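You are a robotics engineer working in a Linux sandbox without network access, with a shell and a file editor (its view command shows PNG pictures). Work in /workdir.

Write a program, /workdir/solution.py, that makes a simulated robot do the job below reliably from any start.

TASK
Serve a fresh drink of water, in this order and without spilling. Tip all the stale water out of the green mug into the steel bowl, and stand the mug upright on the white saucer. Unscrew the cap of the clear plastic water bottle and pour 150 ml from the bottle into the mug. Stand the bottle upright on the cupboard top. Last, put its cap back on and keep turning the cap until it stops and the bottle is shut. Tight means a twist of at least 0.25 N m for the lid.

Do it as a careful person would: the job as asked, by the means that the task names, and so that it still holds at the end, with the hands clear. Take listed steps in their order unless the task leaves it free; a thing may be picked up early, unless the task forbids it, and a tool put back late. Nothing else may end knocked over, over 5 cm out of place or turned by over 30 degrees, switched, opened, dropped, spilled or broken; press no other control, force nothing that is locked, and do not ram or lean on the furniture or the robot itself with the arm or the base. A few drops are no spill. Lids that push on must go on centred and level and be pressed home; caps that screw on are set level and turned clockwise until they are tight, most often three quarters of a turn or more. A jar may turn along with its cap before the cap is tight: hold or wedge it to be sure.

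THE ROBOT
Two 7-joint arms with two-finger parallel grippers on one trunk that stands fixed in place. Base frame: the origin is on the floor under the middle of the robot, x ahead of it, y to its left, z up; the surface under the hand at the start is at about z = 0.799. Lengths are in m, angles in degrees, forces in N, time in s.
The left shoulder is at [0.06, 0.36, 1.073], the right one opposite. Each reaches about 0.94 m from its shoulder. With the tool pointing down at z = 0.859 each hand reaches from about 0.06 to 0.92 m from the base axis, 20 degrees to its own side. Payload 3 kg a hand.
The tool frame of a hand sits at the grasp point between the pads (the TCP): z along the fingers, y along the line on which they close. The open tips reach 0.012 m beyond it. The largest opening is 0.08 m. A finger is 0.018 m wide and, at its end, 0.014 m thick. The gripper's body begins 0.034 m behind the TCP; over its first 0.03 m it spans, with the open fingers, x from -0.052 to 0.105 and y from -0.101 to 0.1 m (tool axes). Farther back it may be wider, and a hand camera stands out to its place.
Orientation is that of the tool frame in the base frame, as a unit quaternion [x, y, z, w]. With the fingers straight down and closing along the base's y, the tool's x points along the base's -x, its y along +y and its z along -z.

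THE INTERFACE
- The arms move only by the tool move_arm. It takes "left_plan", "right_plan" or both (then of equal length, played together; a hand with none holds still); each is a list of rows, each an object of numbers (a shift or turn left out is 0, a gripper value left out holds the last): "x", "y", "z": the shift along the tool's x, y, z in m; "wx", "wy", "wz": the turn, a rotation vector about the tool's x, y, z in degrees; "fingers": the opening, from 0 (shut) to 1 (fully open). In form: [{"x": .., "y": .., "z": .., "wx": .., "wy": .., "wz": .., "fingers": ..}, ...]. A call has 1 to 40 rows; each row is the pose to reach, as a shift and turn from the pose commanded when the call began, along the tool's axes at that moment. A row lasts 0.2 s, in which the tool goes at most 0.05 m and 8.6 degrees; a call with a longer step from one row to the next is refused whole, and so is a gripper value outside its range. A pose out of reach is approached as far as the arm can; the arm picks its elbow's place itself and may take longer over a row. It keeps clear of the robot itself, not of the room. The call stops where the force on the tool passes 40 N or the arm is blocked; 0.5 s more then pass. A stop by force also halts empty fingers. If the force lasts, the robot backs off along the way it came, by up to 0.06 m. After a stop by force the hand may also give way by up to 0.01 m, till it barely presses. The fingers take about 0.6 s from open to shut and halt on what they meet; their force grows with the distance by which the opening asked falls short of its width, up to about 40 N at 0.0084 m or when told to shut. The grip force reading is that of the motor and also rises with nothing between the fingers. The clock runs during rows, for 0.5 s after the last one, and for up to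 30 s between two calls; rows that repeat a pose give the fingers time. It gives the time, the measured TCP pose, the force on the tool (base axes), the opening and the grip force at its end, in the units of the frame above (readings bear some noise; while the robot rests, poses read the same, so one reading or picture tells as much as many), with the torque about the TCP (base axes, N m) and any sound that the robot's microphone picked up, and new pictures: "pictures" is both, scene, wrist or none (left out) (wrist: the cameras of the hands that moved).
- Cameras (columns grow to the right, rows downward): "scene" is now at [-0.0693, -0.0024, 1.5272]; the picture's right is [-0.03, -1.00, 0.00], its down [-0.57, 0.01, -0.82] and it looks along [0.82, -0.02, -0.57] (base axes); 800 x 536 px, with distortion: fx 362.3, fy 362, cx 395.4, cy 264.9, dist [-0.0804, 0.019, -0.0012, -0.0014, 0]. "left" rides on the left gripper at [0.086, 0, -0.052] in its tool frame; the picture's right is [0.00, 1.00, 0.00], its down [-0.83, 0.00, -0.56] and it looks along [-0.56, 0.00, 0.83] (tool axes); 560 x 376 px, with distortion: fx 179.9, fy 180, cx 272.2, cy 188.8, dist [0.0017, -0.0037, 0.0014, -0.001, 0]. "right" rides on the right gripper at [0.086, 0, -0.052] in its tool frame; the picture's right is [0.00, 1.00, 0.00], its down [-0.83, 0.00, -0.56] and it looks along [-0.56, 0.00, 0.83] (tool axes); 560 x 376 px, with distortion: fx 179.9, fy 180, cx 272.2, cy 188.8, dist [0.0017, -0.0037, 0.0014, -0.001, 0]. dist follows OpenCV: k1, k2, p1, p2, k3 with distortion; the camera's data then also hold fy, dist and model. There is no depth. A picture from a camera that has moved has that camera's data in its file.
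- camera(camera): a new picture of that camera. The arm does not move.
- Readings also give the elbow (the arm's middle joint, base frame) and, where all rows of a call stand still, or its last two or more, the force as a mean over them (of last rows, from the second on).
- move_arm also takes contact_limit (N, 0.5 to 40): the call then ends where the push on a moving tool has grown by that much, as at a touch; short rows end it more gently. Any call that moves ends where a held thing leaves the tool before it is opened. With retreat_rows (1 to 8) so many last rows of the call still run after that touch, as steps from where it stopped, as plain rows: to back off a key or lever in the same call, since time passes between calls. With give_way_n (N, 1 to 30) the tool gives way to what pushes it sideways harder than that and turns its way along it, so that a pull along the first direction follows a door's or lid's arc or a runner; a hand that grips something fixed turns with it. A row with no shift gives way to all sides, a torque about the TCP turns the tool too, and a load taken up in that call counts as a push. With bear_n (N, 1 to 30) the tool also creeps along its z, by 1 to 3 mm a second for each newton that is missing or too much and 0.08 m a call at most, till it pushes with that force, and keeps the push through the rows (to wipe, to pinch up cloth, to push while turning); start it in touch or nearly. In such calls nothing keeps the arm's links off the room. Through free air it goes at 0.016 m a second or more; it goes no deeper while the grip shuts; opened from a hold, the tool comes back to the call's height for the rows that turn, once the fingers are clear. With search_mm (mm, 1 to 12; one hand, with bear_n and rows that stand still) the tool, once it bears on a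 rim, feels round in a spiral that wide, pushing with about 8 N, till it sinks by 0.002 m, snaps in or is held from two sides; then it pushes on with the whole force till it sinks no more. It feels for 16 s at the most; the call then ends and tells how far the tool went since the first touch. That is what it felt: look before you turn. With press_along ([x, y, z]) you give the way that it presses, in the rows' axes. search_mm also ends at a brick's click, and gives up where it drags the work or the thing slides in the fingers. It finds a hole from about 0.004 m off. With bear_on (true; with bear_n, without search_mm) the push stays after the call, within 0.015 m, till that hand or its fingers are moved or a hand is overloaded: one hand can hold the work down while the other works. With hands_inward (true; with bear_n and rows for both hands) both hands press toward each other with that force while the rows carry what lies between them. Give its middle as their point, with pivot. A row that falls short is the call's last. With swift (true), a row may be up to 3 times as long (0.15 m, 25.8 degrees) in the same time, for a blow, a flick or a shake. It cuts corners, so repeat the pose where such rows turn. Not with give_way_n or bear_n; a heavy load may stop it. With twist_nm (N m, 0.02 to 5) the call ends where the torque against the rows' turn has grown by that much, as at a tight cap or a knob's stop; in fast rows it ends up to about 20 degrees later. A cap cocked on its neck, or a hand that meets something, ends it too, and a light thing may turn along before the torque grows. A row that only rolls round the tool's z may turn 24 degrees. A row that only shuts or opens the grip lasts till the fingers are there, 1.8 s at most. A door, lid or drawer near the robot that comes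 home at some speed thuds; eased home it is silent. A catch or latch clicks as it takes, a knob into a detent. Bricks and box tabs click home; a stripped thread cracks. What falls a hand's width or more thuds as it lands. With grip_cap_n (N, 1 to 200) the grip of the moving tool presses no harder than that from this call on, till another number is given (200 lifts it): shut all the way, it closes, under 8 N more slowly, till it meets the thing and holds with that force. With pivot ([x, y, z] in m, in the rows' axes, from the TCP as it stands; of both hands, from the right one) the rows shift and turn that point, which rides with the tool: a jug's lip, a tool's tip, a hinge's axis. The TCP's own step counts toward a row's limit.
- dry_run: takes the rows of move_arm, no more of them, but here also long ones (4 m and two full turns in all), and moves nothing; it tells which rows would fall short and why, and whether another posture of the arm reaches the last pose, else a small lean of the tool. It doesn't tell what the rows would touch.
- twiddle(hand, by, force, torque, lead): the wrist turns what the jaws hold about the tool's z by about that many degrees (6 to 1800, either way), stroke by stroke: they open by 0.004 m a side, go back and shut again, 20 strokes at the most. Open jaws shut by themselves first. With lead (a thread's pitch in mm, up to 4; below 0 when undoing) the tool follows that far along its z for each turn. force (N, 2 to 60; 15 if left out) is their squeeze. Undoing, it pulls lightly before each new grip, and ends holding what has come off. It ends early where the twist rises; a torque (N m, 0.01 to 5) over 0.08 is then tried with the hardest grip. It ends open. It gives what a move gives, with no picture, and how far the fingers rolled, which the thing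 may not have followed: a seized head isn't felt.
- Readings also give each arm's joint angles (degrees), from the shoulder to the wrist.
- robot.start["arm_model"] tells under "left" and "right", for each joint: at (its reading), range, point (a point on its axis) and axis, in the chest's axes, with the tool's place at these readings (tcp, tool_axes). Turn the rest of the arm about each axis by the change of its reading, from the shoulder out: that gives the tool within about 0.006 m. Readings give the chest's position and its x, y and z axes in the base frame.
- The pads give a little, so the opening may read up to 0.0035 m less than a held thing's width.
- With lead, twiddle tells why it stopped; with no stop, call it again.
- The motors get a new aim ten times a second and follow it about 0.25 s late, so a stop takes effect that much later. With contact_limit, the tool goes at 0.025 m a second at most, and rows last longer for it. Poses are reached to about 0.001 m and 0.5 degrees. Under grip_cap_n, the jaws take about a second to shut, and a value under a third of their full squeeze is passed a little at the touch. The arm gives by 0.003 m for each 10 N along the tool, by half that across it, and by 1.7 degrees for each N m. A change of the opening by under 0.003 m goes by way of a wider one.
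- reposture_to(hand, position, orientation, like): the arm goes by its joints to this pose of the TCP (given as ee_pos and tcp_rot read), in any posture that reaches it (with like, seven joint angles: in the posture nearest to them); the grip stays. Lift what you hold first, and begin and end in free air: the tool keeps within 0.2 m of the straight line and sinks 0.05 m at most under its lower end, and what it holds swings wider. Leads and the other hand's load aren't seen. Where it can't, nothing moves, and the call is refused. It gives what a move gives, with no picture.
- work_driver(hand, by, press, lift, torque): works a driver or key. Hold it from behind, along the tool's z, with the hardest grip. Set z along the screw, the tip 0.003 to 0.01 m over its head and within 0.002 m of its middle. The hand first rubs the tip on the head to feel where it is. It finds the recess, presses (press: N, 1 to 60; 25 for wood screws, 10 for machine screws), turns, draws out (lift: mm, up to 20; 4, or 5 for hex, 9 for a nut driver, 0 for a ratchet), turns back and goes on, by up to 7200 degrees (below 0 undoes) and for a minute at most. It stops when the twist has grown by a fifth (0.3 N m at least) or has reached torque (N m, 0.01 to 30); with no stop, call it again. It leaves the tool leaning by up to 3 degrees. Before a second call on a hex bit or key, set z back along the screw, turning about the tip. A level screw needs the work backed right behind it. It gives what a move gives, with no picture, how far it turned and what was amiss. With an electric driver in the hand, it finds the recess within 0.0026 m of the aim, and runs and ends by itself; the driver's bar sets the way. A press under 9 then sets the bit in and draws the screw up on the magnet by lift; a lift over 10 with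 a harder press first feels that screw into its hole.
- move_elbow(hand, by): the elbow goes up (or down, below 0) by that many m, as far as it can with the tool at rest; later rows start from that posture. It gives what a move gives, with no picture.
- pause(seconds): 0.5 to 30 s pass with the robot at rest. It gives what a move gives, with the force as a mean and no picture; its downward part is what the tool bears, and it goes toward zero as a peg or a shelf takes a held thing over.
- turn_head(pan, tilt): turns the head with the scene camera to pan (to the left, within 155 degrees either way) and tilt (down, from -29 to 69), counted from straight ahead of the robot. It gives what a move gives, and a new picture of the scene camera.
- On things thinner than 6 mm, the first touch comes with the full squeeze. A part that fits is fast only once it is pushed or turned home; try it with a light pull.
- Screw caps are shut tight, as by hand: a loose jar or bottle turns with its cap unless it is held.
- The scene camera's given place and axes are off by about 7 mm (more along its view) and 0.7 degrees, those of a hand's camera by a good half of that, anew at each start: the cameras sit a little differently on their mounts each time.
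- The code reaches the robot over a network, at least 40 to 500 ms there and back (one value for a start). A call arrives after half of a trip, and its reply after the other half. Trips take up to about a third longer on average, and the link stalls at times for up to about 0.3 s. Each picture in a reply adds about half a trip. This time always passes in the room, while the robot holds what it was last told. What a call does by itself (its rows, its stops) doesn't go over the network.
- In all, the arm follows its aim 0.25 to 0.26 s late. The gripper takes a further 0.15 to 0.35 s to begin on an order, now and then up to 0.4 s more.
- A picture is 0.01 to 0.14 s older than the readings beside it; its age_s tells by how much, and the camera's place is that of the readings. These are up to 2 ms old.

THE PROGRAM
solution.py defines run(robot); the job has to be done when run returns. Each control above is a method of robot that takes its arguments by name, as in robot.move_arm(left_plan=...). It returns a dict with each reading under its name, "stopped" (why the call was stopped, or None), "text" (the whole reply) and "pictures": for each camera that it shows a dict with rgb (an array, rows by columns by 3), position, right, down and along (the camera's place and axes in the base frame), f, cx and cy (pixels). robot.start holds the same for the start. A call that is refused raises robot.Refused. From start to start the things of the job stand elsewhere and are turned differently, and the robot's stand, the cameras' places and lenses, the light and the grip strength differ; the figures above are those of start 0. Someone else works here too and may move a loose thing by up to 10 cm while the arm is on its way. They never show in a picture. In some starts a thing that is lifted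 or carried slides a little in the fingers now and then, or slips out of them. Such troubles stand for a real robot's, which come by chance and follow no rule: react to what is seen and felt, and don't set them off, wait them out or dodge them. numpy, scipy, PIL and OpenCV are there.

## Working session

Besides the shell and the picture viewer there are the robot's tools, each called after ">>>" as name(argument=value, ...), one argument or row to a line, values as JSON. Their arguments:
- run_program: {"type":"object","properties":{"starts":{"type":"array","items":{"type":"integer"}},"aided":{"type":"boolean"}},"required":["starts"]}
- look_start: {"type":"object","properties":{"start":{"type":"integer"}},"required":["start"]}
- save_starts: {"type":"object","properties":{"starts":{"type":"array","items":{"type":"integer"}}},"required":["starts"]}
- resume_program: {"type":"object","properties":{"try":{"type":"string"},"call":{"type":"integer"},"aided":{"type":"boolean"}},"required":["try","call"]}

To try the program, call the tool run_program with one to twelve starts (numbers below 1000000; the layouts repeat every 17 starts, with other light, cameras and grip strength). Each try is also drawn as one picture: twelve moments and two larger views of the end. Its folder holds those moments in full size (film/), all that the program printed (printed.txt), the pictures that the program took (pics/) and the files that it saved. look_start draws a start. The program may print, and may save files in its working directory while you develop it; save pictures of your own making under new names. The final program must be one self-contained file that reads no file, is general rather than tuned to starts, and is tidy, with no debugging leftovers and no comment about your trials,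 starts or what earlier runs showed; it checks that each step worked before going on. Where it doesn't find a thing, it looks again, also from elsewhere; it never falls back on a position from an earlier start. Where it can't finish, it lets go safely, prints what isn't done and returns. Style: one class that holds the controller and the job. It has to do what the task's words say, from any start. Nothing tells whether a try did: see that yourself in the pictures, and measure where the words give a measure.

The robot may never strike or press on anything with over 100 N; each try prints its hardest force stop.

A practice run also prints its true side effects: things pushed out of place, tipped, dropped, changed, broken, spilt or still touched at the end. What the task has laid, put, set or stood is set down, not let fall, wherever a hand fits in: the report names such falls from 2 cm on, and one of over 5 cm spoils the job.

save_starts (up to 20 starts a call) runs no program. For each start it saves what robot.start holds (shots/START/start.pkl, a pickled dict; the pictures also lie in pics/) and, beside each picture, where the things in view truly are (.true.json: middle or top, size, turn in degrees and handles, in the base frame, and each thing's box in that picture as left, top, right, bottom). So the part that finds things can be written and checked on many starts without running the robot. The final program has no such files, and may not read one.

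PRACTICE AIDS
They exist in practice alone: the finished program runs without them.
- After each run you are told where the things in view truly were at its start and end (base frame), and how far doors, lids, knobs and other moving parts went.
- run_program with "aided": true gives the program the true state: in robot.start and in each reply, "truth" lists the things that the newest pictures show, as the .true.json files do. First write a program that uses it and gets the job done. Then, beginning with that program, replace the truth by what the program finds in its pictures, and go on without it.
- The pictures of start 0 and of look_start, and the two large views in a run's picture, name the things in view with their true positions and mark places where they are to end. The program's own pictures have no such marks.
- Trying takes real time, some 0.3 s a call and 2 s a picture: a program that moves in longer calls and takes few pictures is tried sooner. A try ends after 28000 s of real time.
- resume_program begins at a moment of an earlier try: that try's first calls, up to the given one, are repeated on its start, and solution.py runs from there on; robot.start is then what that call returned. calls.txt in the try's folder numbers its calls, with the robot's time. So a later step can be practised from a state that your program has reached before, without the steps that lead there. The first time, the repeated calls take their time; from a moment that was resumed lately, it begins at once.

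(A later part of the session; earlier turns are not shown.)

```bash
cd /workdir/dev; ls -la; cat job.py
```

```text
total 236
drwxr-xr-x 3 agent agent  4096 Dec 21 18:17 .
drwxr-xr-x 7 agent agent  4096 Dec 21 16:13 ..
-rw-r--r-- 1 agent agent  2672 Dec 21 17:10 aid.py
-rw-r--r-- 1 agent agent   150 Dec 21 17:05 all.sh
-rw-r--r-- 1 agent agent  6410 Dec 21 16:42 base.py
-rw-r--r-- 1 agent agent   305 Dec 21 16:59 build.py
-rw-r--r-- 1 agent agent   943 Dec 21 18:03 data.py
-rw-r--r-- 1 agent agent   589 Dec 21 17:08 dbg.py
-rw-r--r-- 1 agent agent  1681 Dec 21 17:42 dry.py
-rw-r--r-- 1 agent agent  3056 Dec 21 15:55 e1.py
-rw-r--r-- 1 agent agent  5334 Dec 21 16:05 e2.py
-rw-r--r-- 1 agent agent  3036 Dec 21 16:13 e3.py
-rw-r--r-- 1 agent agent  1954 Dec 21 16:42 e4.py
-rw-r--r-- 1 agent agent  1692 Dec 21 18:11 ev.py
-rw-r--r-- 1 agent agent  1391 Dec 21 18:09 ev2.py
-rw-r--r-- 1 agent agent  6043 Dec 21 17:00 fake.py
-rw-r--r-- 1 agent agent  1249 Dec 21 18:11 geo.py
-rw-r--r-- 1 agent agent 47205 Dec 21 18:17 job.py
-rw-r--r-- 1 agent agent 45136 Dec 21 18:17 job_v1.py
-rw-r--r-- 1 agent agent   916 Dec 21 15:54 k1.py
-rw-r--r-- 1 agent agent   891 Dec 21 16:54 k2.py
-rw-r--r-- 1 agent agent   880 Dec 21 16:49 lay.py
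-rw-r--r-- 1 agent agent   190 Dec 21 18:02 lg.sh
-rw-r--r-- 1 agent agent   926 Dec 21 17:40 mont.py
-rw-r--r-- 1 agent agent  1649 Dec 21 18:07 pad.py
-rw-r--r-- 1 agent agent  6211 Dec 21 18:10 see.py
-rw-r--r-- 1 agent agent  1864 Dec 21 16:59 sight0.py
-rw-r--r-- 1 agent agent  4253 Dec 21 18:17 sight1.py
-rw-r--r-- 1 agent agent  1269 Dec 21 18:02 slips.py
-rw-r--r-- 1 agent agent  1203 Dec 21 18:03 st1.py
drwxr-xr-x 2 agent agent  4096 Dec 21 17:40 v
-rw-r--r-- 1 agent agent  1199 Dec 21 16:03 vis.py
"""Serve a fresh drink of water with a two-armed robot."""
import itertools
import math
from types import SimpleNamespace

import cv2
import numpy as np
from scipy.spatial.transform import Rotation

TABLE = 0.80                # height of the cupboard top
HIGH = 1.2                  # a tool this high is clear of all that stands there
LOOKOUTS = ((0.68, 0.06), (0.78, -0.06), (0.72, 0.18))      # what the hands face to survey the top
ROW_TIME = 0.2
NEWTON_PER_ML = 0.00981
DRINK_ML = 150
ATTEMPTS = 8
OTHER = {'left': 'right', 'right': 'left'}
OUTWARD = {'left': 1, 'right': -1}
CAMERAS = ('left', 'right', 'scene')
LOOSE = ('mug', 'bottle', 'saucer', 'bowl')

# Things as upright cylinders: offset along the heading, radius, height.
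SHAPES = {
    'mug': [(0, 0.040, 0.095), (0.052, 0.012, 0.087), (0.066, 0.012, 0.087)],
    'bottle': [(0, 0.033, 0.15), (0, 0.024, 0.18), (0, 0.017, 0.216)],
    'bowl': [(0, 0.082, 0.071)],
    'saucer': [(0, 0.075, 0.02)],
    'kettle': [(0, 0.115, 0.05), (0, 0.085, 0.24), (0.09, 0.022, 0.205), (0.12, 0.022, 0.205)],
}
LIPS = {'mug': (0.039, 0.095), 'bottle': (0.012, 0.213)}    # radius, height
CAP_HEIGHT = 0.209          # middle of the cap above the bottle's foot
WELL = 0.006                # height of the saucer's well
ML_PER_DEGREE = 20          # what the bottle gives for each further degree of tilt
WEIGHING_ML = 16            # scatter of a weighing that lasts one second

# What the cameras go by: the rims of flat things (material, radius, height),
# the curves of handles (material, radii, heights), the least fit that counts,
# and the outline of an open finger's pad in a plane across the hand camera's view.
RIMS = {'saucer': ('plain', 0.0755, 0.02), 'bowl': ('plain', 0.081, 0.0685), 'kettle': ('dark', 0.058, 0.214)}
HANDLES = {
    'mug': ('green', (0.05, 0.06, 0.068, 0.072, 0.071, 0.066, 0.058), (0.081, 0.079, 0.072, 0.06, 0.048, 0.037, 0.027)),
    'kettle': ('dark', (0.09, 0.105, 0.122, 0.124, 0.124, 0.11), (0.198, 0.195, 0.17, 0.13, 0.09, 0.063)),
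}
LEAST_FIT = {'mug': 0.3, 'saucer': 0.3, 'bowl': 0.25, 'kettle': 0.3, 'cap': 0.4, 'label': 0.15, 'neck': 0.12}
PAD = np.array([(0.0391, 0.0302), (0.0494, 0.0302), (0.0567, 0.044),
                (0.0501, 0.0544), (0.0417, 0.0544), (0.0367, 0.04)])
PAD_DEPTH = 0.095

# Carried things and the hand as spheres: x, y, z, radius.
RING = [(math.cos(a), math.sin(a)) for a in np.arange(10) * math.pi / 5]
LOADS = {
    'mug': [(0, 0, 0.039, 0.039), (0, 0, 0.056, 0.039)]
    + [(0.06, 0, z, 0.016) for z in (0.03, 0.05, 0.07)]
    + [(0.038 * c, 0.038 * s, z, 0.002) for c, s in RING for z in (0.002, 0.093)],
    'bottle': [(0, 0, z, 0.032) for z in (0.032, 0.06, 0.09, 0.12)]
    + [(0, 0, 0.15, 0.025), (0, 0, 0.175, 0.019), (0, 0, 0.198, 0.015)]
    + [(0.03 * c, 0.03 * s, 0.002, 0.002) for c, s in RING],
    'cap': [(0, 0, CAP_HEIGHT, 0.017)],
}
HAND = (
    [(0, y, -0.064, 0.03) for y in np.linspace(-0.072, 0.072, 7)]
    + [(x, y, -0.048, 0.015) for x in (-0.008, 0.008) for y in (-0.088, 0.088)]
    + [(-0.032, 0, -0.05, 0.02), (-0.032, 0, -0.075, 0.02)]
    + [(0.09, 0, -0.06, 0.03), (0.05, 0, -0.075, 0.02)]
    + [(0, 0, z, 0.046) for z in (-0.125, -0.16, -0.2, -0.24)]
    + [(0, y, -0.125, 0.028) for y in (-0.065, 0.065)]
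)
FINGER = [(0.007, 0.003, 0.010), (0.011, -0.014, 0.012), (0.016, -0.028, 0.013)]


def shift(x=0.0, y=0.0, z=0.0):
    pose = np.eye(4)
    pose[:3, 3] = x, y, z
    return pose


def turn(axis, degrees):
    pose = np.eye(4)
    pose[:3, :3] = Rotation.from_euler(axis, degrees, degrees=True).as_matrix()
    return pose


def frame(place):
    """Upright frames for places: x, y, height above the cupboard top, heading."""
    place = np.asarray(place, float)
    angle = np.radians(place[..., 3])
    poses = np.zeros(place.shape[:-1] + (4, 4))
    poses[..., 0, 0] = poses[..., 1, 1] = np.cos(angle)
    poses[..., 1, 0] = np.sin(angle)
    poses[..., 0, 1] = -np.sin(angle)
    poses[..., 2, 2] = poses[..., 3, 3] = 1
    poses[..., :3, 3] = place[..., :3] + (0, 0, TABLE)
    return poses


def toward(degrees):
    return np.stack([np.cos(np.radians(degrees)), np.sin(np.radians(degrees))], -1)


def bearing(vector):
    return np.degrees(np.arctan2(vector[..., 1], vector[..., 0]))


def wrap(degrees):
    return (degrees + 180) % 360 - 180


def ramp(values, low, high):
    return np.clip((values - low) / (high - low), 0, 1)


def lattice(reach, step):
    """Offsets out to that reach along x, y and z."""
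    counts = np.round(np.divide(reach, step))
    return np.stack(np.meshgrid(*[np.arange(-n, n + 1) * step for n in counts], indexing='ij'), -1)


def climb(rate, centre, reach, step):
    """The point near the centre that rates highest, found on ever finer lattices."""
    while step > 0.0002:
        points = centre + lattice(reach, step).reshape(-1, 3)
        centre = points[rate(points, step).argmax()]
        reach, step = 1.5 * step * np.sign(reach), step / 2
    return centre


SIDEWAYS = turn('y', 90) @ turn('z', 180)       # fingers ahead, camera on top
DOWNWARD = turn('y', 180)                       # fingers down, camera behind
MUG_GRIP = shift(-0.007, 0, 0.07) @ turn('y', 3) @ SIDEWAYS
BOTTLE_GRIP = shift(-0.001, 0, 0.07) @ SIDEWAYS
LIFT = np.array([0, 0, 0.025, 0])               # how high things are carried
CAP_GRIP = shift(0, 0, CAP_HEIGHT + 0.007) @ DOWNWARD


class Waiter:
    """Sees, plans, moves, and does the job with that.

    A step that does not work raises RuntimeError; the job then frees the
    hands, looks again and goes on from what it finds.
    """

    def __init__(self, robot):
        self.robot = robot
        self.readings = dict(robot.start)
        self.arms = {hand: self.arm_model(hand) for hand in OTHER}
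        self.holds = {hand: self.hold(DOWNWARD) for hand in OTHER}
        self.places = {}        # thing: x, y, height of its foot, heading
        self.fixtures = []      # further obstacles, the cupboard first
        self.front = None       # x of the cupboard's front edge
        self.random = np.random.default_rng(0)
        self.mug_emptied = False
        self.poured = 0.0
        self.shut = True
        self.opened = None      # how cap and bottle stood when they parted
        self.mounts = {}        # camera: how far it sits from its given place
        self.woods = {}         # camera: the colour of the cupboard top in its pictures
        self.overview = []      # the views of the last survey

    # ------------------------------------------------------------ kinematics

    def arm_model(self, hand):
        model = self.robot.start['arm_model'][hand]
        chest = np.array(self.robot.start['chest position'])
        axes = np.array(model['axis']) / np.linalg.norm(model['axis'], axis=1)[:, None]
        cross = np.cross(np.eye(3), axes[:, None])
        tool = shift(*(chest + model['tcp']))
        tool[:3, :3] = Rotation.from_matrix(np.transpose(model['tool_axes'])).as_matrix()
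        low, high = np.radians(model['range']).T
        return SimpleNamespace(zero=np.radians(model['at']), axes=axes, cross=cross, tool=tool,
                               points=chest + model['point'], low=low, high=high)

    def shoulder(self, hand):
        return self.arms[hand].points[0, :2]

    def forward(self, hand, joints):
        """Tool poses, joint axes and joint places for many postures at once."""
        arm = self.arms[hand]
        angle = (joints - arm.zero)[..., None, None]
        turns = np.eye(3) + np.sin(angle) * arm.cross + (1 - np.cos(angle)) * (arm.cross @ arm.cross)
        links = np.tile(np.eye(4), (len(joints), 7, 1, 1))
        links[..., :3, :3] = turns
        links[..., :3, 3] = arm.points - (turns @ arm.points[..., None])[..., 0]
        for k in range(1, 7):
            links[:, k] = links[:, k - 1] @ links[:, k]
        axes = (links[..., :3, :3] @ arm.axes[..., None])[..., 0]
        points = (links[..., :3, :3] @ arm.points[..., None])[..., 0] + links[..., :3, 3]
        return links[:, 6] @ arm.tool, axes, points

    def solve(self, hand, pose, joints, rounds):
        """Least joint motion to a pose, as the arm does it; also which postures got there."""
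        arm = self.arms[hand]
        for _ in range(rounds):
            tools, axes, points = self.forward(hand, joints)
            twist = tools[:, :3, :3] @ pose[:3, :3].T
            spin = (twist - twist.swapaxes(1, 2))[:, (1, 2, 0), (2, 0, 1)]
            error = np.hstack([pose[:3, 3] - tools[:, :3, 3], 0.15 * spin])
            size = np.linalg.norm(error, axis=1) + (np.trace(twist, axis1=1, axis2=2) < 1) * 0.1
            if size.max() < 0.0003:
                break
            jacobian = np.concatenate([np.cross(axes, tools[:, None, :3, 3] - points), 0.3 * axes], 2)
            damping = (1e-5 + 0.1 * size ** 2)[:, None, None] * np.eye(6)
            step = jacobian @ np.linalg.solve(jacobian.swapaxes(1, 2) @ jacobian + damping, error[..., None])
            joints = np.clip(joints + step[..., 0], arm.low, arm.high)
        return joints, size < 0.002

    def arm_spheres(self, hand, joints):
        _, axes, points = self.forward(hand, joints)
        elbow, wrist, plate = points[:, 3], points[:, 4], -OUTWARD[hand] * axes[:, 5]
        forearm = [wrist + share * (elbow - wrist) for share in (0, 0.25, 0.5, 0.75, 1)]
        centres = forearm + [wrist + 0.075 * plate, forearm[1] + 0.06 * plate, (wrist + points[:, 6]) / 2]
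        return np.stack(centres, 1), np.array([0.06, 0.06, 0.06, 0.065, 0.085, 0.055, 0.045, 0.05])

    # ------------------------------------------------------------- clearance

    @staticmethod
    def hold(grip, opening=0.08, name=None, heading=0.0):
        """How a hand stands to a frame, and the thing in that frame that it carries, if any."""
        fingers = [(0, side * (opening / 2 + y), z, r) for y, z, r in FINGER for side in (-1, 1)]
        load = None
        if name:
            load = np.array(LOADS[name])
            seen = np.linalg.inv(grip) @ turn('z', heading)
            load[:, :3] = load[:, :3] @ seen[:3, :3].T + seen[:3, 3]
        return SimpleNamespace(grip=grip, opening=opening, name=name, heading=heading,
                               spheres=np.array(HAND + fingers), load=load)

    def blocks(self, ignore=()):
        """Obstacles as rounded boxes: x, y, half length, half width, rounding, top."""
        blocks = list(self.fixtures)
        for name, (x, y, foot, heading) in self.places.items():
            if name in SHAPES and name not in ignore:
                blocks += [(*((x, y) + offset * toward(heading)), 0, 0, radius, TABLE + foot + height)
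                           for offset, radius, height in SHAPES[name]]
        return np.array(blocks)

    @staticmethod
    def centres(poses, spheres):
        return spheres[:, :3] @ poses[..., :3, :3].swapaxes(-1, -2) + poses[..., None, :3, 3]

    @staticmethod
    def gap(centres, radii, blocks):
        x, y, z = (centres[..., None, k] for k in range(3))
        beside = np.hypot(np.maximum(np.abs(x - blocks[:, 0]) - blocks[:, 2], 0),
                          np.maximum(np.abs(y - blocks[:, 1]) - blocks[:, 3], 0)) - blocks[:, 4]
        above = z - blocks[:, 5]
        apart = np.hypot(np.maximum(beside, 0), np.maximum(above, 0)) + np.minimum(np.maximum(beside, above), 0)
        return (apart.min(-1) - radii).min(-1)

    def clearance(self, poses, hold, ignore=()):
        """Free space round the hand and its load at each tool pose. The load may stand."""
        blocks = self.blocks((*ignore, hold.name))
        blocks[0, 5] -= 0.01
        gap = self.gap(self.centres(poses, hold.spheres), hold.spheres[:, 3], blocks)
        if hold.name:
            blocks[0, 5] -= 0.02
            gap = np.minimum(gap, self.gap(self.centres(poses, hold.load), hold.load[:, 3], blocks))
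        return gap

    @staticmethod
    def crowding(gap):
        return (np.maximum(0.03 - gap, 0) / 0.03) ** 2

    def strain(self, hand, poses, joints, ignore=()):
        """For each starting posture, how hard the arm finds a path; infinite if it cannot follow."""
        arm, other, blocks = self.arms[hand], OTHER[hand], self.blocks(ignore)
        links, link_radii = self.arm_spheres(other, self.joints(other))
        spheres = self.holds[other].spheres
        others = np.vstack([links[0], self.centres(self.pose(other), spheres)])
        other_radii = np.r_[link_radii, spheres[:, 3]]
        costs, alive = np.full(len(joints), np.inf), np.arange(len(joints))
        worst = np.zeros(len(joints))
        for pose in self.spread(poses, 0.04, 12):
            joints, reached = self.solve(hand, pose, joints, 8)
            centres, radii = self.arm_spheres(hand, joints)
            apart = np.linalg.norm(centres[:, :, None] - others, axis=-1) - other_radii - radii[:, None]
            gap = np.minimum(self.gap(centres, radii, blocks), apart.min((1, 2)) - 0.01)
            margin = np.degrees(np.minimum(joints - arm.low, arm.high - joints).min(1))
            elbow = centres[:, 4] - arm.points[0]
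            awkward = 3 * np.maximum(0.2 - elbow[:, 2], 0) + 3 * np.maximum(-OUTWARD[hand] * elbow[:, 1] - 0.1, 0)
            worst = np.maximum(worst, np.maximum(1 - margin / 15, 0) ** 2 + 2 * self.crowding(gap) + awkward)
            keep = reached & (gap > 0)
            joints, alive, worst = joints[keep], alive[keep], worst[keep]
< truncated lines 317-683 >
...rays(*mug[:3], headings), 1)
            both = np.stack([places, places + change])
            gaps = np.minimum(*(self.approach_gap(each, grip, 0.036, 'mug') for each in both))
            wrists = (frame(both) @ grip @ shift(z=-0.21))[..., :3, 3] - self.arms[hand].points[0]
            reach = np.linalg.norm(wrists, axis=-1).max(0)
            wound = np.abs(OUTWARD[hand] * (both[..., 3] - bearing(wrists)) + 45).max(0)
            costs = self.crowding(gaps) + 0.02 * lean + 8 * np.maximum(reach - 0.7, 0) + (wound / 200) ** 4
            costs[(gaps < 0.01) | (reach > 0.785) | (wound > 160)] = np.inf
            options += [(cost, hand, grip, place) for cost, place in zip(costs, places)]
        return self.cheapest(planner, options, 6)

    def plan_restaging(self, hand):
        """Where and how to move the mug so that this hand can grip its body, or None."""
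        mug = self.places['mug']
        spots, room = self.spots('mug')
        headings = np.arange(-40, 61, 10.0) * -OUTWARD[hand]
        places = np.array([(*spot, 0, heading) for spot in spots for heading in headings]).reshape(-1, 4)
        handles = places[:, 3] + np.clip(wrap(mug[3] - places[:, 3]), -30, 30)
        goals = np.c_[places[:, :3], handles]
        standing = self.hold(np.eye(4), name='mug')
        gaps = self.gap(self.centres(frame(goals), standing.load), standing.load[:, 3], self.blocks(['mug'])[1:])
        costs = self.side_costs(hand, places) + 2 * self.crowding(gaps) + np.abs(wrap(handles - mug[3])) / 400 \
            + 2 * np.linalg.norm(places[:, :2] - mug[:2], axis=1) + 2 * (places[:, 1] > self.places['bottle'][1])
        for _ in range(8):
            if not np.any(costs < np.inf):
                break
            k = costs.argmin()
            pinch = self.plan_pinch(goals[k])
            if pinch:
                self.places['mug'] = goals[k]
                grippable = self.plan_mug_grip(hand)
                self.places['mug'] = mug
                if grippable:
                    return pinch
            costs[np.linalg.norm((places - places[k]) * (1, 1, 1, 0.001), axis=1) < 0.035] = np.inf
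        return None

    def take_mug(self):
        """Get the mug's body into a hand, turning the mug first if need be; gives that hand."""
        for hand in ('right', 'left'):
            plan = self.plan_mug_grip(hand)
            pinch = None if plan else self.plan_restaging(hand)
            if pinch:
                self.take(pinch, 0.006)
                self.lift(pinch.hand)
                self.follow(pinch.hand, pinch.onward, speed=0.1)
                self.set_down(pinch.hand)
                self.let_go(pinch.hand)
                self.look(['mug'], [pinch.hand])
                if pinch.hand != hand:
                    self.watch(pinch.hand, MIDDLE)
                plan = self.plan_mug_grip(hand)
                if not plan:
                    raise RuntimeError('the mug still cannot be gripped from the side')
            if plan:
                self.take(plan, 0.078)
                self.lift(hand)
                self.watch(OTHER[hand], self.places['saucer'])
                return hand
        raise RuntimeError('there is no room to grip the mug')

    def carry(self, hand, goals):
        """Take the load to the first of the goals, each a path, that the arm can follow to its end."""
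        for path in goals:
            way = self.way_to(hand, self.place_of(path[0], self.holds[hand]))
            if way is not None and self.can_follow(hand, [*way, *path]):
                self.follow(hand, way)
                return path
        raise RuntimeError(f'the {self.holds[hand].name} cannot be brought where it is needed')

    def carry_to(self, hand, name, goals):
        """Carry the load to a thing, and after it if it has been moved meanwhile."""
        for _ in range(3):
            before = self.places[name][:2].copy()
            path = self.carry(hand, goals())
            self.look([name], [OTHER[hand]])
            if np.linalg.norm(self.places[name][:2] - before) < 0.006:
                return path
        raise RuntimeError(f'the {name} does not stay in one place')

    def empty_mug(self, hand):
        self.look(['bowl', 'saucer', 'bottle'], OTHER)
        pour = self.carry_to(hand, 'bowl', lambda: self.mug_pours(hand, self.holds[hand]))
        self.follow(hand, pour[1:7])
        self.follow(hand, pour[7:], rate=12)
        self.weigh(hand, 4)
        self.follow(hand, pour[-2::-1])
        self.mug_emptied = True

    def stand_mug_on_saucer(self, hand):
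        hold = self.holds[hand]
        goals = lambda: [[frame(place) @ hold.grip] for place in self.saucer_places(hand, hold)]
        goal = self.carry_to(hand, 'saucer', goals)[0]
        self.follow(hand, [shift(z=-0.01) @ goal])
        self.set_down(hand, 0.006)
        self.let_go(hand)
        self.look(['mug', 'saucer'], OTHER)
        self.rise(hand)

    def mug_is_on_saucer(self):
        return np.linalg.norm(self.places['mug'][:2] - self.places['saucer'][:2]) < 0.02

    def serve_mug(self):
        hand = self.take_mug()
        if not self.mug_emptied:
            self.empty_mug(hand)
        self.stand_mug_on_saucer(hand)

    # ------------------------------------------------------------ the bottle

    def bottle_costs(self, places):
        """How well the left hand can grip the bottle at these places and headings."""
        gaps = self.approach_gap(places, BOTTLE_GRIP, 0.08, 'bottle')
        swings = wrap(bearing(places[:, :2] - self.shoulder('left')) - places[:, 3])
        return np.where(gaps > 0.008, self.crowding(gaps) + ((swings - 25) / 70) ** 2, np.inf)

    def work_places(self):
        """Places where the left hand can hold the bottle and the right reaches its cap, best first."""
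        bottle = self.places['bottle']
        spots, room = self.spots('bottle')
        spots, room = np.vstack([bottle[:2], spots]), np.r_[0.03, room]
        headings = np.arange(-70, 1, 10.0)
        places = np.array([(*spot, 0, heading) for spot in spots for heading in headings])
        reach = np.linalg.norm(places[:, :2] - self.shoulder('right'), axis=1)
        costs = self.bottle_costs(places) + np.repeat(self.crowding(room - 0.015), len(headings)) \
            + 30 * np.maximum(reach - 0.73, 0) + np.linalg.norm(places[:, :2] - bottle[:2], axis=1) \
            + 2 * (places[:, 1] < self.places['mug'][1])
        costs[reach > 0.778] = np.inf
        return [places[k] for k in np.argsort(costs)[:12:3] if costs[k] < np.inf]

    def bottle_pour(self, hold, swing=35):
        """The bottle's path from upright before the mug to level with its lip over the mug."""
        mug = self.places['mug'][:2]
        heading = bearing(mug - self.shoulder('left')) - swing
        lip = mug - 0.013 * toward(heading + 90)
        return self.tipping(hold, lip, heading, 1, np.arange(0, 91, 5), sweep=0.14)

    def plan_bottle_grip(self):
        """A grip on the bottle for the left hand, with the place to open it at."""
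        def planner(place, work):
            there = self.route(hold, place + LIFT, work + LIFT)
            onward = self.route(hold, work + LIFT, self.place_of(pour[0], hold))
            if there is None or onward is None:
                return None
            path = [*there, frame(work) @ hold.grip, *onward, *pour]
            plan = self.plan_take('left', 'bottle', BOTTLE_GRIP, 0.08, place[3], path)
            if plan:
                plan.work = work
            return plan

        hold = self.hold(BOTTLE_GRIP, 0.06, 'bottle')
        pour = self.bottle_pour(hold)
        places = np.stack(np.broadcast_arrays(*self.places['bottle'][:3], np.arange(-90, 41, 10.0)), 1)
        options = [(cost + 0.1 * rank, place, work) for rank, work in enumerate(self.work_places())
                   for cost, place in zip(self.bottle_costs(places), places)]
        plan = self.cheapest(planner, options, 10)
        if plan is None:
            raise RuntimeError('there is no room to grip the bottle')
        return plan

    def stand_bottle(self, work):
        """Stand the bottle at the work place, let it settle, and hold it there."""
        self.travel('left', work + LIFT)
        self.set_down('left')
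        self.grip('left', 0.08)
        self.move('left', [frame(self.place('left') * (1, 1, 0, 1)) @ BOTTLE_GRIP], speed=0.05)
        self.holds['left'] = self.hold(BOTTLE_GRIP, 0.06, 'bottle')
        self.grip('left', 0)
        self.check_load('left')

    def take_bottle(self):
        """Get the bottle into the left hand, standing at a work place; gives that place."""
        plan = self.plan_bottle_grip()
        self.take(plan, 0.06)
        if np.linalg.norm(plan.work[:2] - plan.place[:2]) > 0.001:
            self.lift('left')
            self.stand_bottle(plan.work)
        return self.place('left') * (1, 1, 0, 1)

    def unscrew(self):
        """Take the cap off the held bottle and keep it in the right hand."""
        place = np.r_[self.places['bottle'][:3], 45]
        waiting = self.hold(CAP_GRIP @ shift(z=-0.035), 0.06)
        entry = frame(self.overhead('right', waiting, place)) @ waiting.grip
        joints, strain = self.best_posture('right', [entry, frame(place) @ CAP_GRIP], ['bottle'])
        if strain == np.inf:
            raise RuntimeError('the right hand does not reach the cap')
        self.rise('right')
        self.reposture('right', entry, joints)
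        self.holds['right'] = waiting
        self.travel('right', place)
        self.look(['bottle'], ['right'])
        goal = frame(np.r_[self.places['bottle'][:3], 45]) @ CAP_GRIP
        self.follow('right', [goal @ shift(z=-0.025)])
        self.move('right', [goal], speed=0.025, contact_limit=5)
        self.holds['right'] = self.hold(CAP_GRIP, 0.06)
        if abs(self.grip('right', 0) - 0.031) > 0.003:
            raise RuntimeError('the fingers did not close on the cap')
        self.tight_height = self.pose('right')[2, 3]
        for _ in range(3):
            reply = self.call('twiddle', hand='right', by=-720, force=40, lead=-3, torque=2)
            if self.width('right') < 0.034:
                break
        else:
            raise RuntimeError('the cap does not come off')
        self.shut = False
        self.holds['right'] = self.hold(CAP_GRIP, 0.031)
        self.cap_offset = self.place('right') - self.place('left')
        self.cap_heading = self.place('right')[3]
        self.move('right', [shift(z=0.03) @ self.pose('right')], speed=0.025, contact_limit=8)
        self.look_at_neck('off')

    def hover(self, spot):
        """Hold the right hand high over a spot, turned as it is."""
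        place = np.r_[spot[:2], 0, self.place('right')[3] + np.degrees(self.joints('right')[0, 6]) + 70]
        self.travel('right', self.overhead('right', self.holds['right'], place))

    def fill_mug(self):
        """Pour from the bottle in steps, weighing it after each."""
        self.hover(self.places['mug'])
        self.look(['mug', 'saucer'], ['right'])
        self.lift('left')
        pour = self.carry_to('left', 'mug', lambda: (self.bottle_pour(self.holds['left'], swing)
                                                     for swing in (35, 20, 50, 5)))
        self.follow('left', pour[1:14], rate=20)
        self.look_at_neck('tilted')
        full = self.weigh('left', 30)
        path = self.spread(pour, 1, 0.1)
        tilt, poured = 65.0, 0.0
        for _ in range(12):
            missing = DRINK_ML - poured
            if missing < 5:
                break
            tilt = min(90, max(79, tilt + missing / ML_PER_DEGREE * (0.6 if missing > 35 else 1)) if poured else max(80, tilt + 1.5))
            self.follow('left', [path[min(int(tilt * 10), len(path) - 1)]], rate=5, speed=0.03)
            self.weigh('left', 5)
            poured = (full - self.weigh('left', 6 if missing > 70 else 20)) / NEWTON_PER_ML
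            print('tilt', tilt, 'poured', poured)
        self.follow('left', pour[15::-1], rate=20)
        self.poured = poured
        print('after', (full - self.weigh('left', 20)) / NEWTON_PER_ML)

    def screw_on(self):
        """Seat the cap on the held bottle and turn it until it is tight."""
        place = self.place('left') * (1, 1, 1, 0) + self.cap_offset * (1, 1, 1, 0)
        place[3] = self.cap_heading
        self.travel('right', place + (0, 0, 0.03, 0))
        self.look_at_neck('on')
        goal = frame(place) @ CAP_GRIP
        self.follow('right', [shift(z=0.012) @ goal], speed=0.05)
        self.move('right', [shift(z=-0.008) @ goal], speed=0.01, contact_limit=4)
        print('seat', self.pose('right')[2, 3] - self.tight_height)
        if self.pose('right')[2, 3] > self.tight_height + 0.007:
            self.call('move_arm', right_plan=[{}] * 5, bear_n=8, search_mm=6)
            print('search', self.pose('right')[2, 3] - self.tight_height)
        for _ in range(3):
            reply = self.call('move_arm', right_plan=[{'wz': 10.0 * k} for k in range(1, 10)], bear_n=6, twist_nm=0.4)
            print('turn', self.pose('right')[2, 3] - self.tight_height, reply['stopped'])
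            if reply['stopped']:
                break
        pose = self.pose('right')
        if self.move('right', [shift(z=0.008) @ pose], speed=0.008, contact_limit=8):
            raise RuntimeError('the cap has not taken the thread')
        self.move('right', [pose], speed=0.01)
        reply = self.call('twiddle', hand='right', by=720, force=30, lead=3, torque=0.5)
        print(reply['text'][-120:], self.pose('right')[2, 3] - self.tight_height)
        self.shut = True

    def serve_water(self):
        self.watch('right', MIDDLE)
        work = self.take_bottle()
        self.unscrew()
        self.fill_mug()
        self.stand_bottle(work)
        self.screw_on()
        for hand in ('right', 'left'):
            self.holds[hand].opening = 0.08
            self.let_go(hand)
            self.rise(hand)

    # --------------------------------------------------------------- the job

    def free_hands(self):
        for hand in OTHER:
            if self.holds[hand].name:
                self.set_down(hand)
            if self.pose(hand)[2, 3] < HIGH - 0.02:
                self.let_go(hand)
                self.look(['mug', 'bottle'], OTHER)
                self.rise(hand)

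    def do_job(self):
        self.survey()
        for _ in range(ATTEMPTS):
            try:
                if not (self.mug_emptied and self.mug_is_on_saucer()):
                    self.serve_mug()
                elif not self.poured:
                    self.serve_water()
                else:
                    return
            except RuntimeError as trouble:
                print('Trouble:', trouble)
                self.free_hands()
                self.look(['mug', 'bottle', 'saucer', 'bowl'], OTHER)
        print('not done')


def run(robot):
    Waiter(robot).do_job()
```

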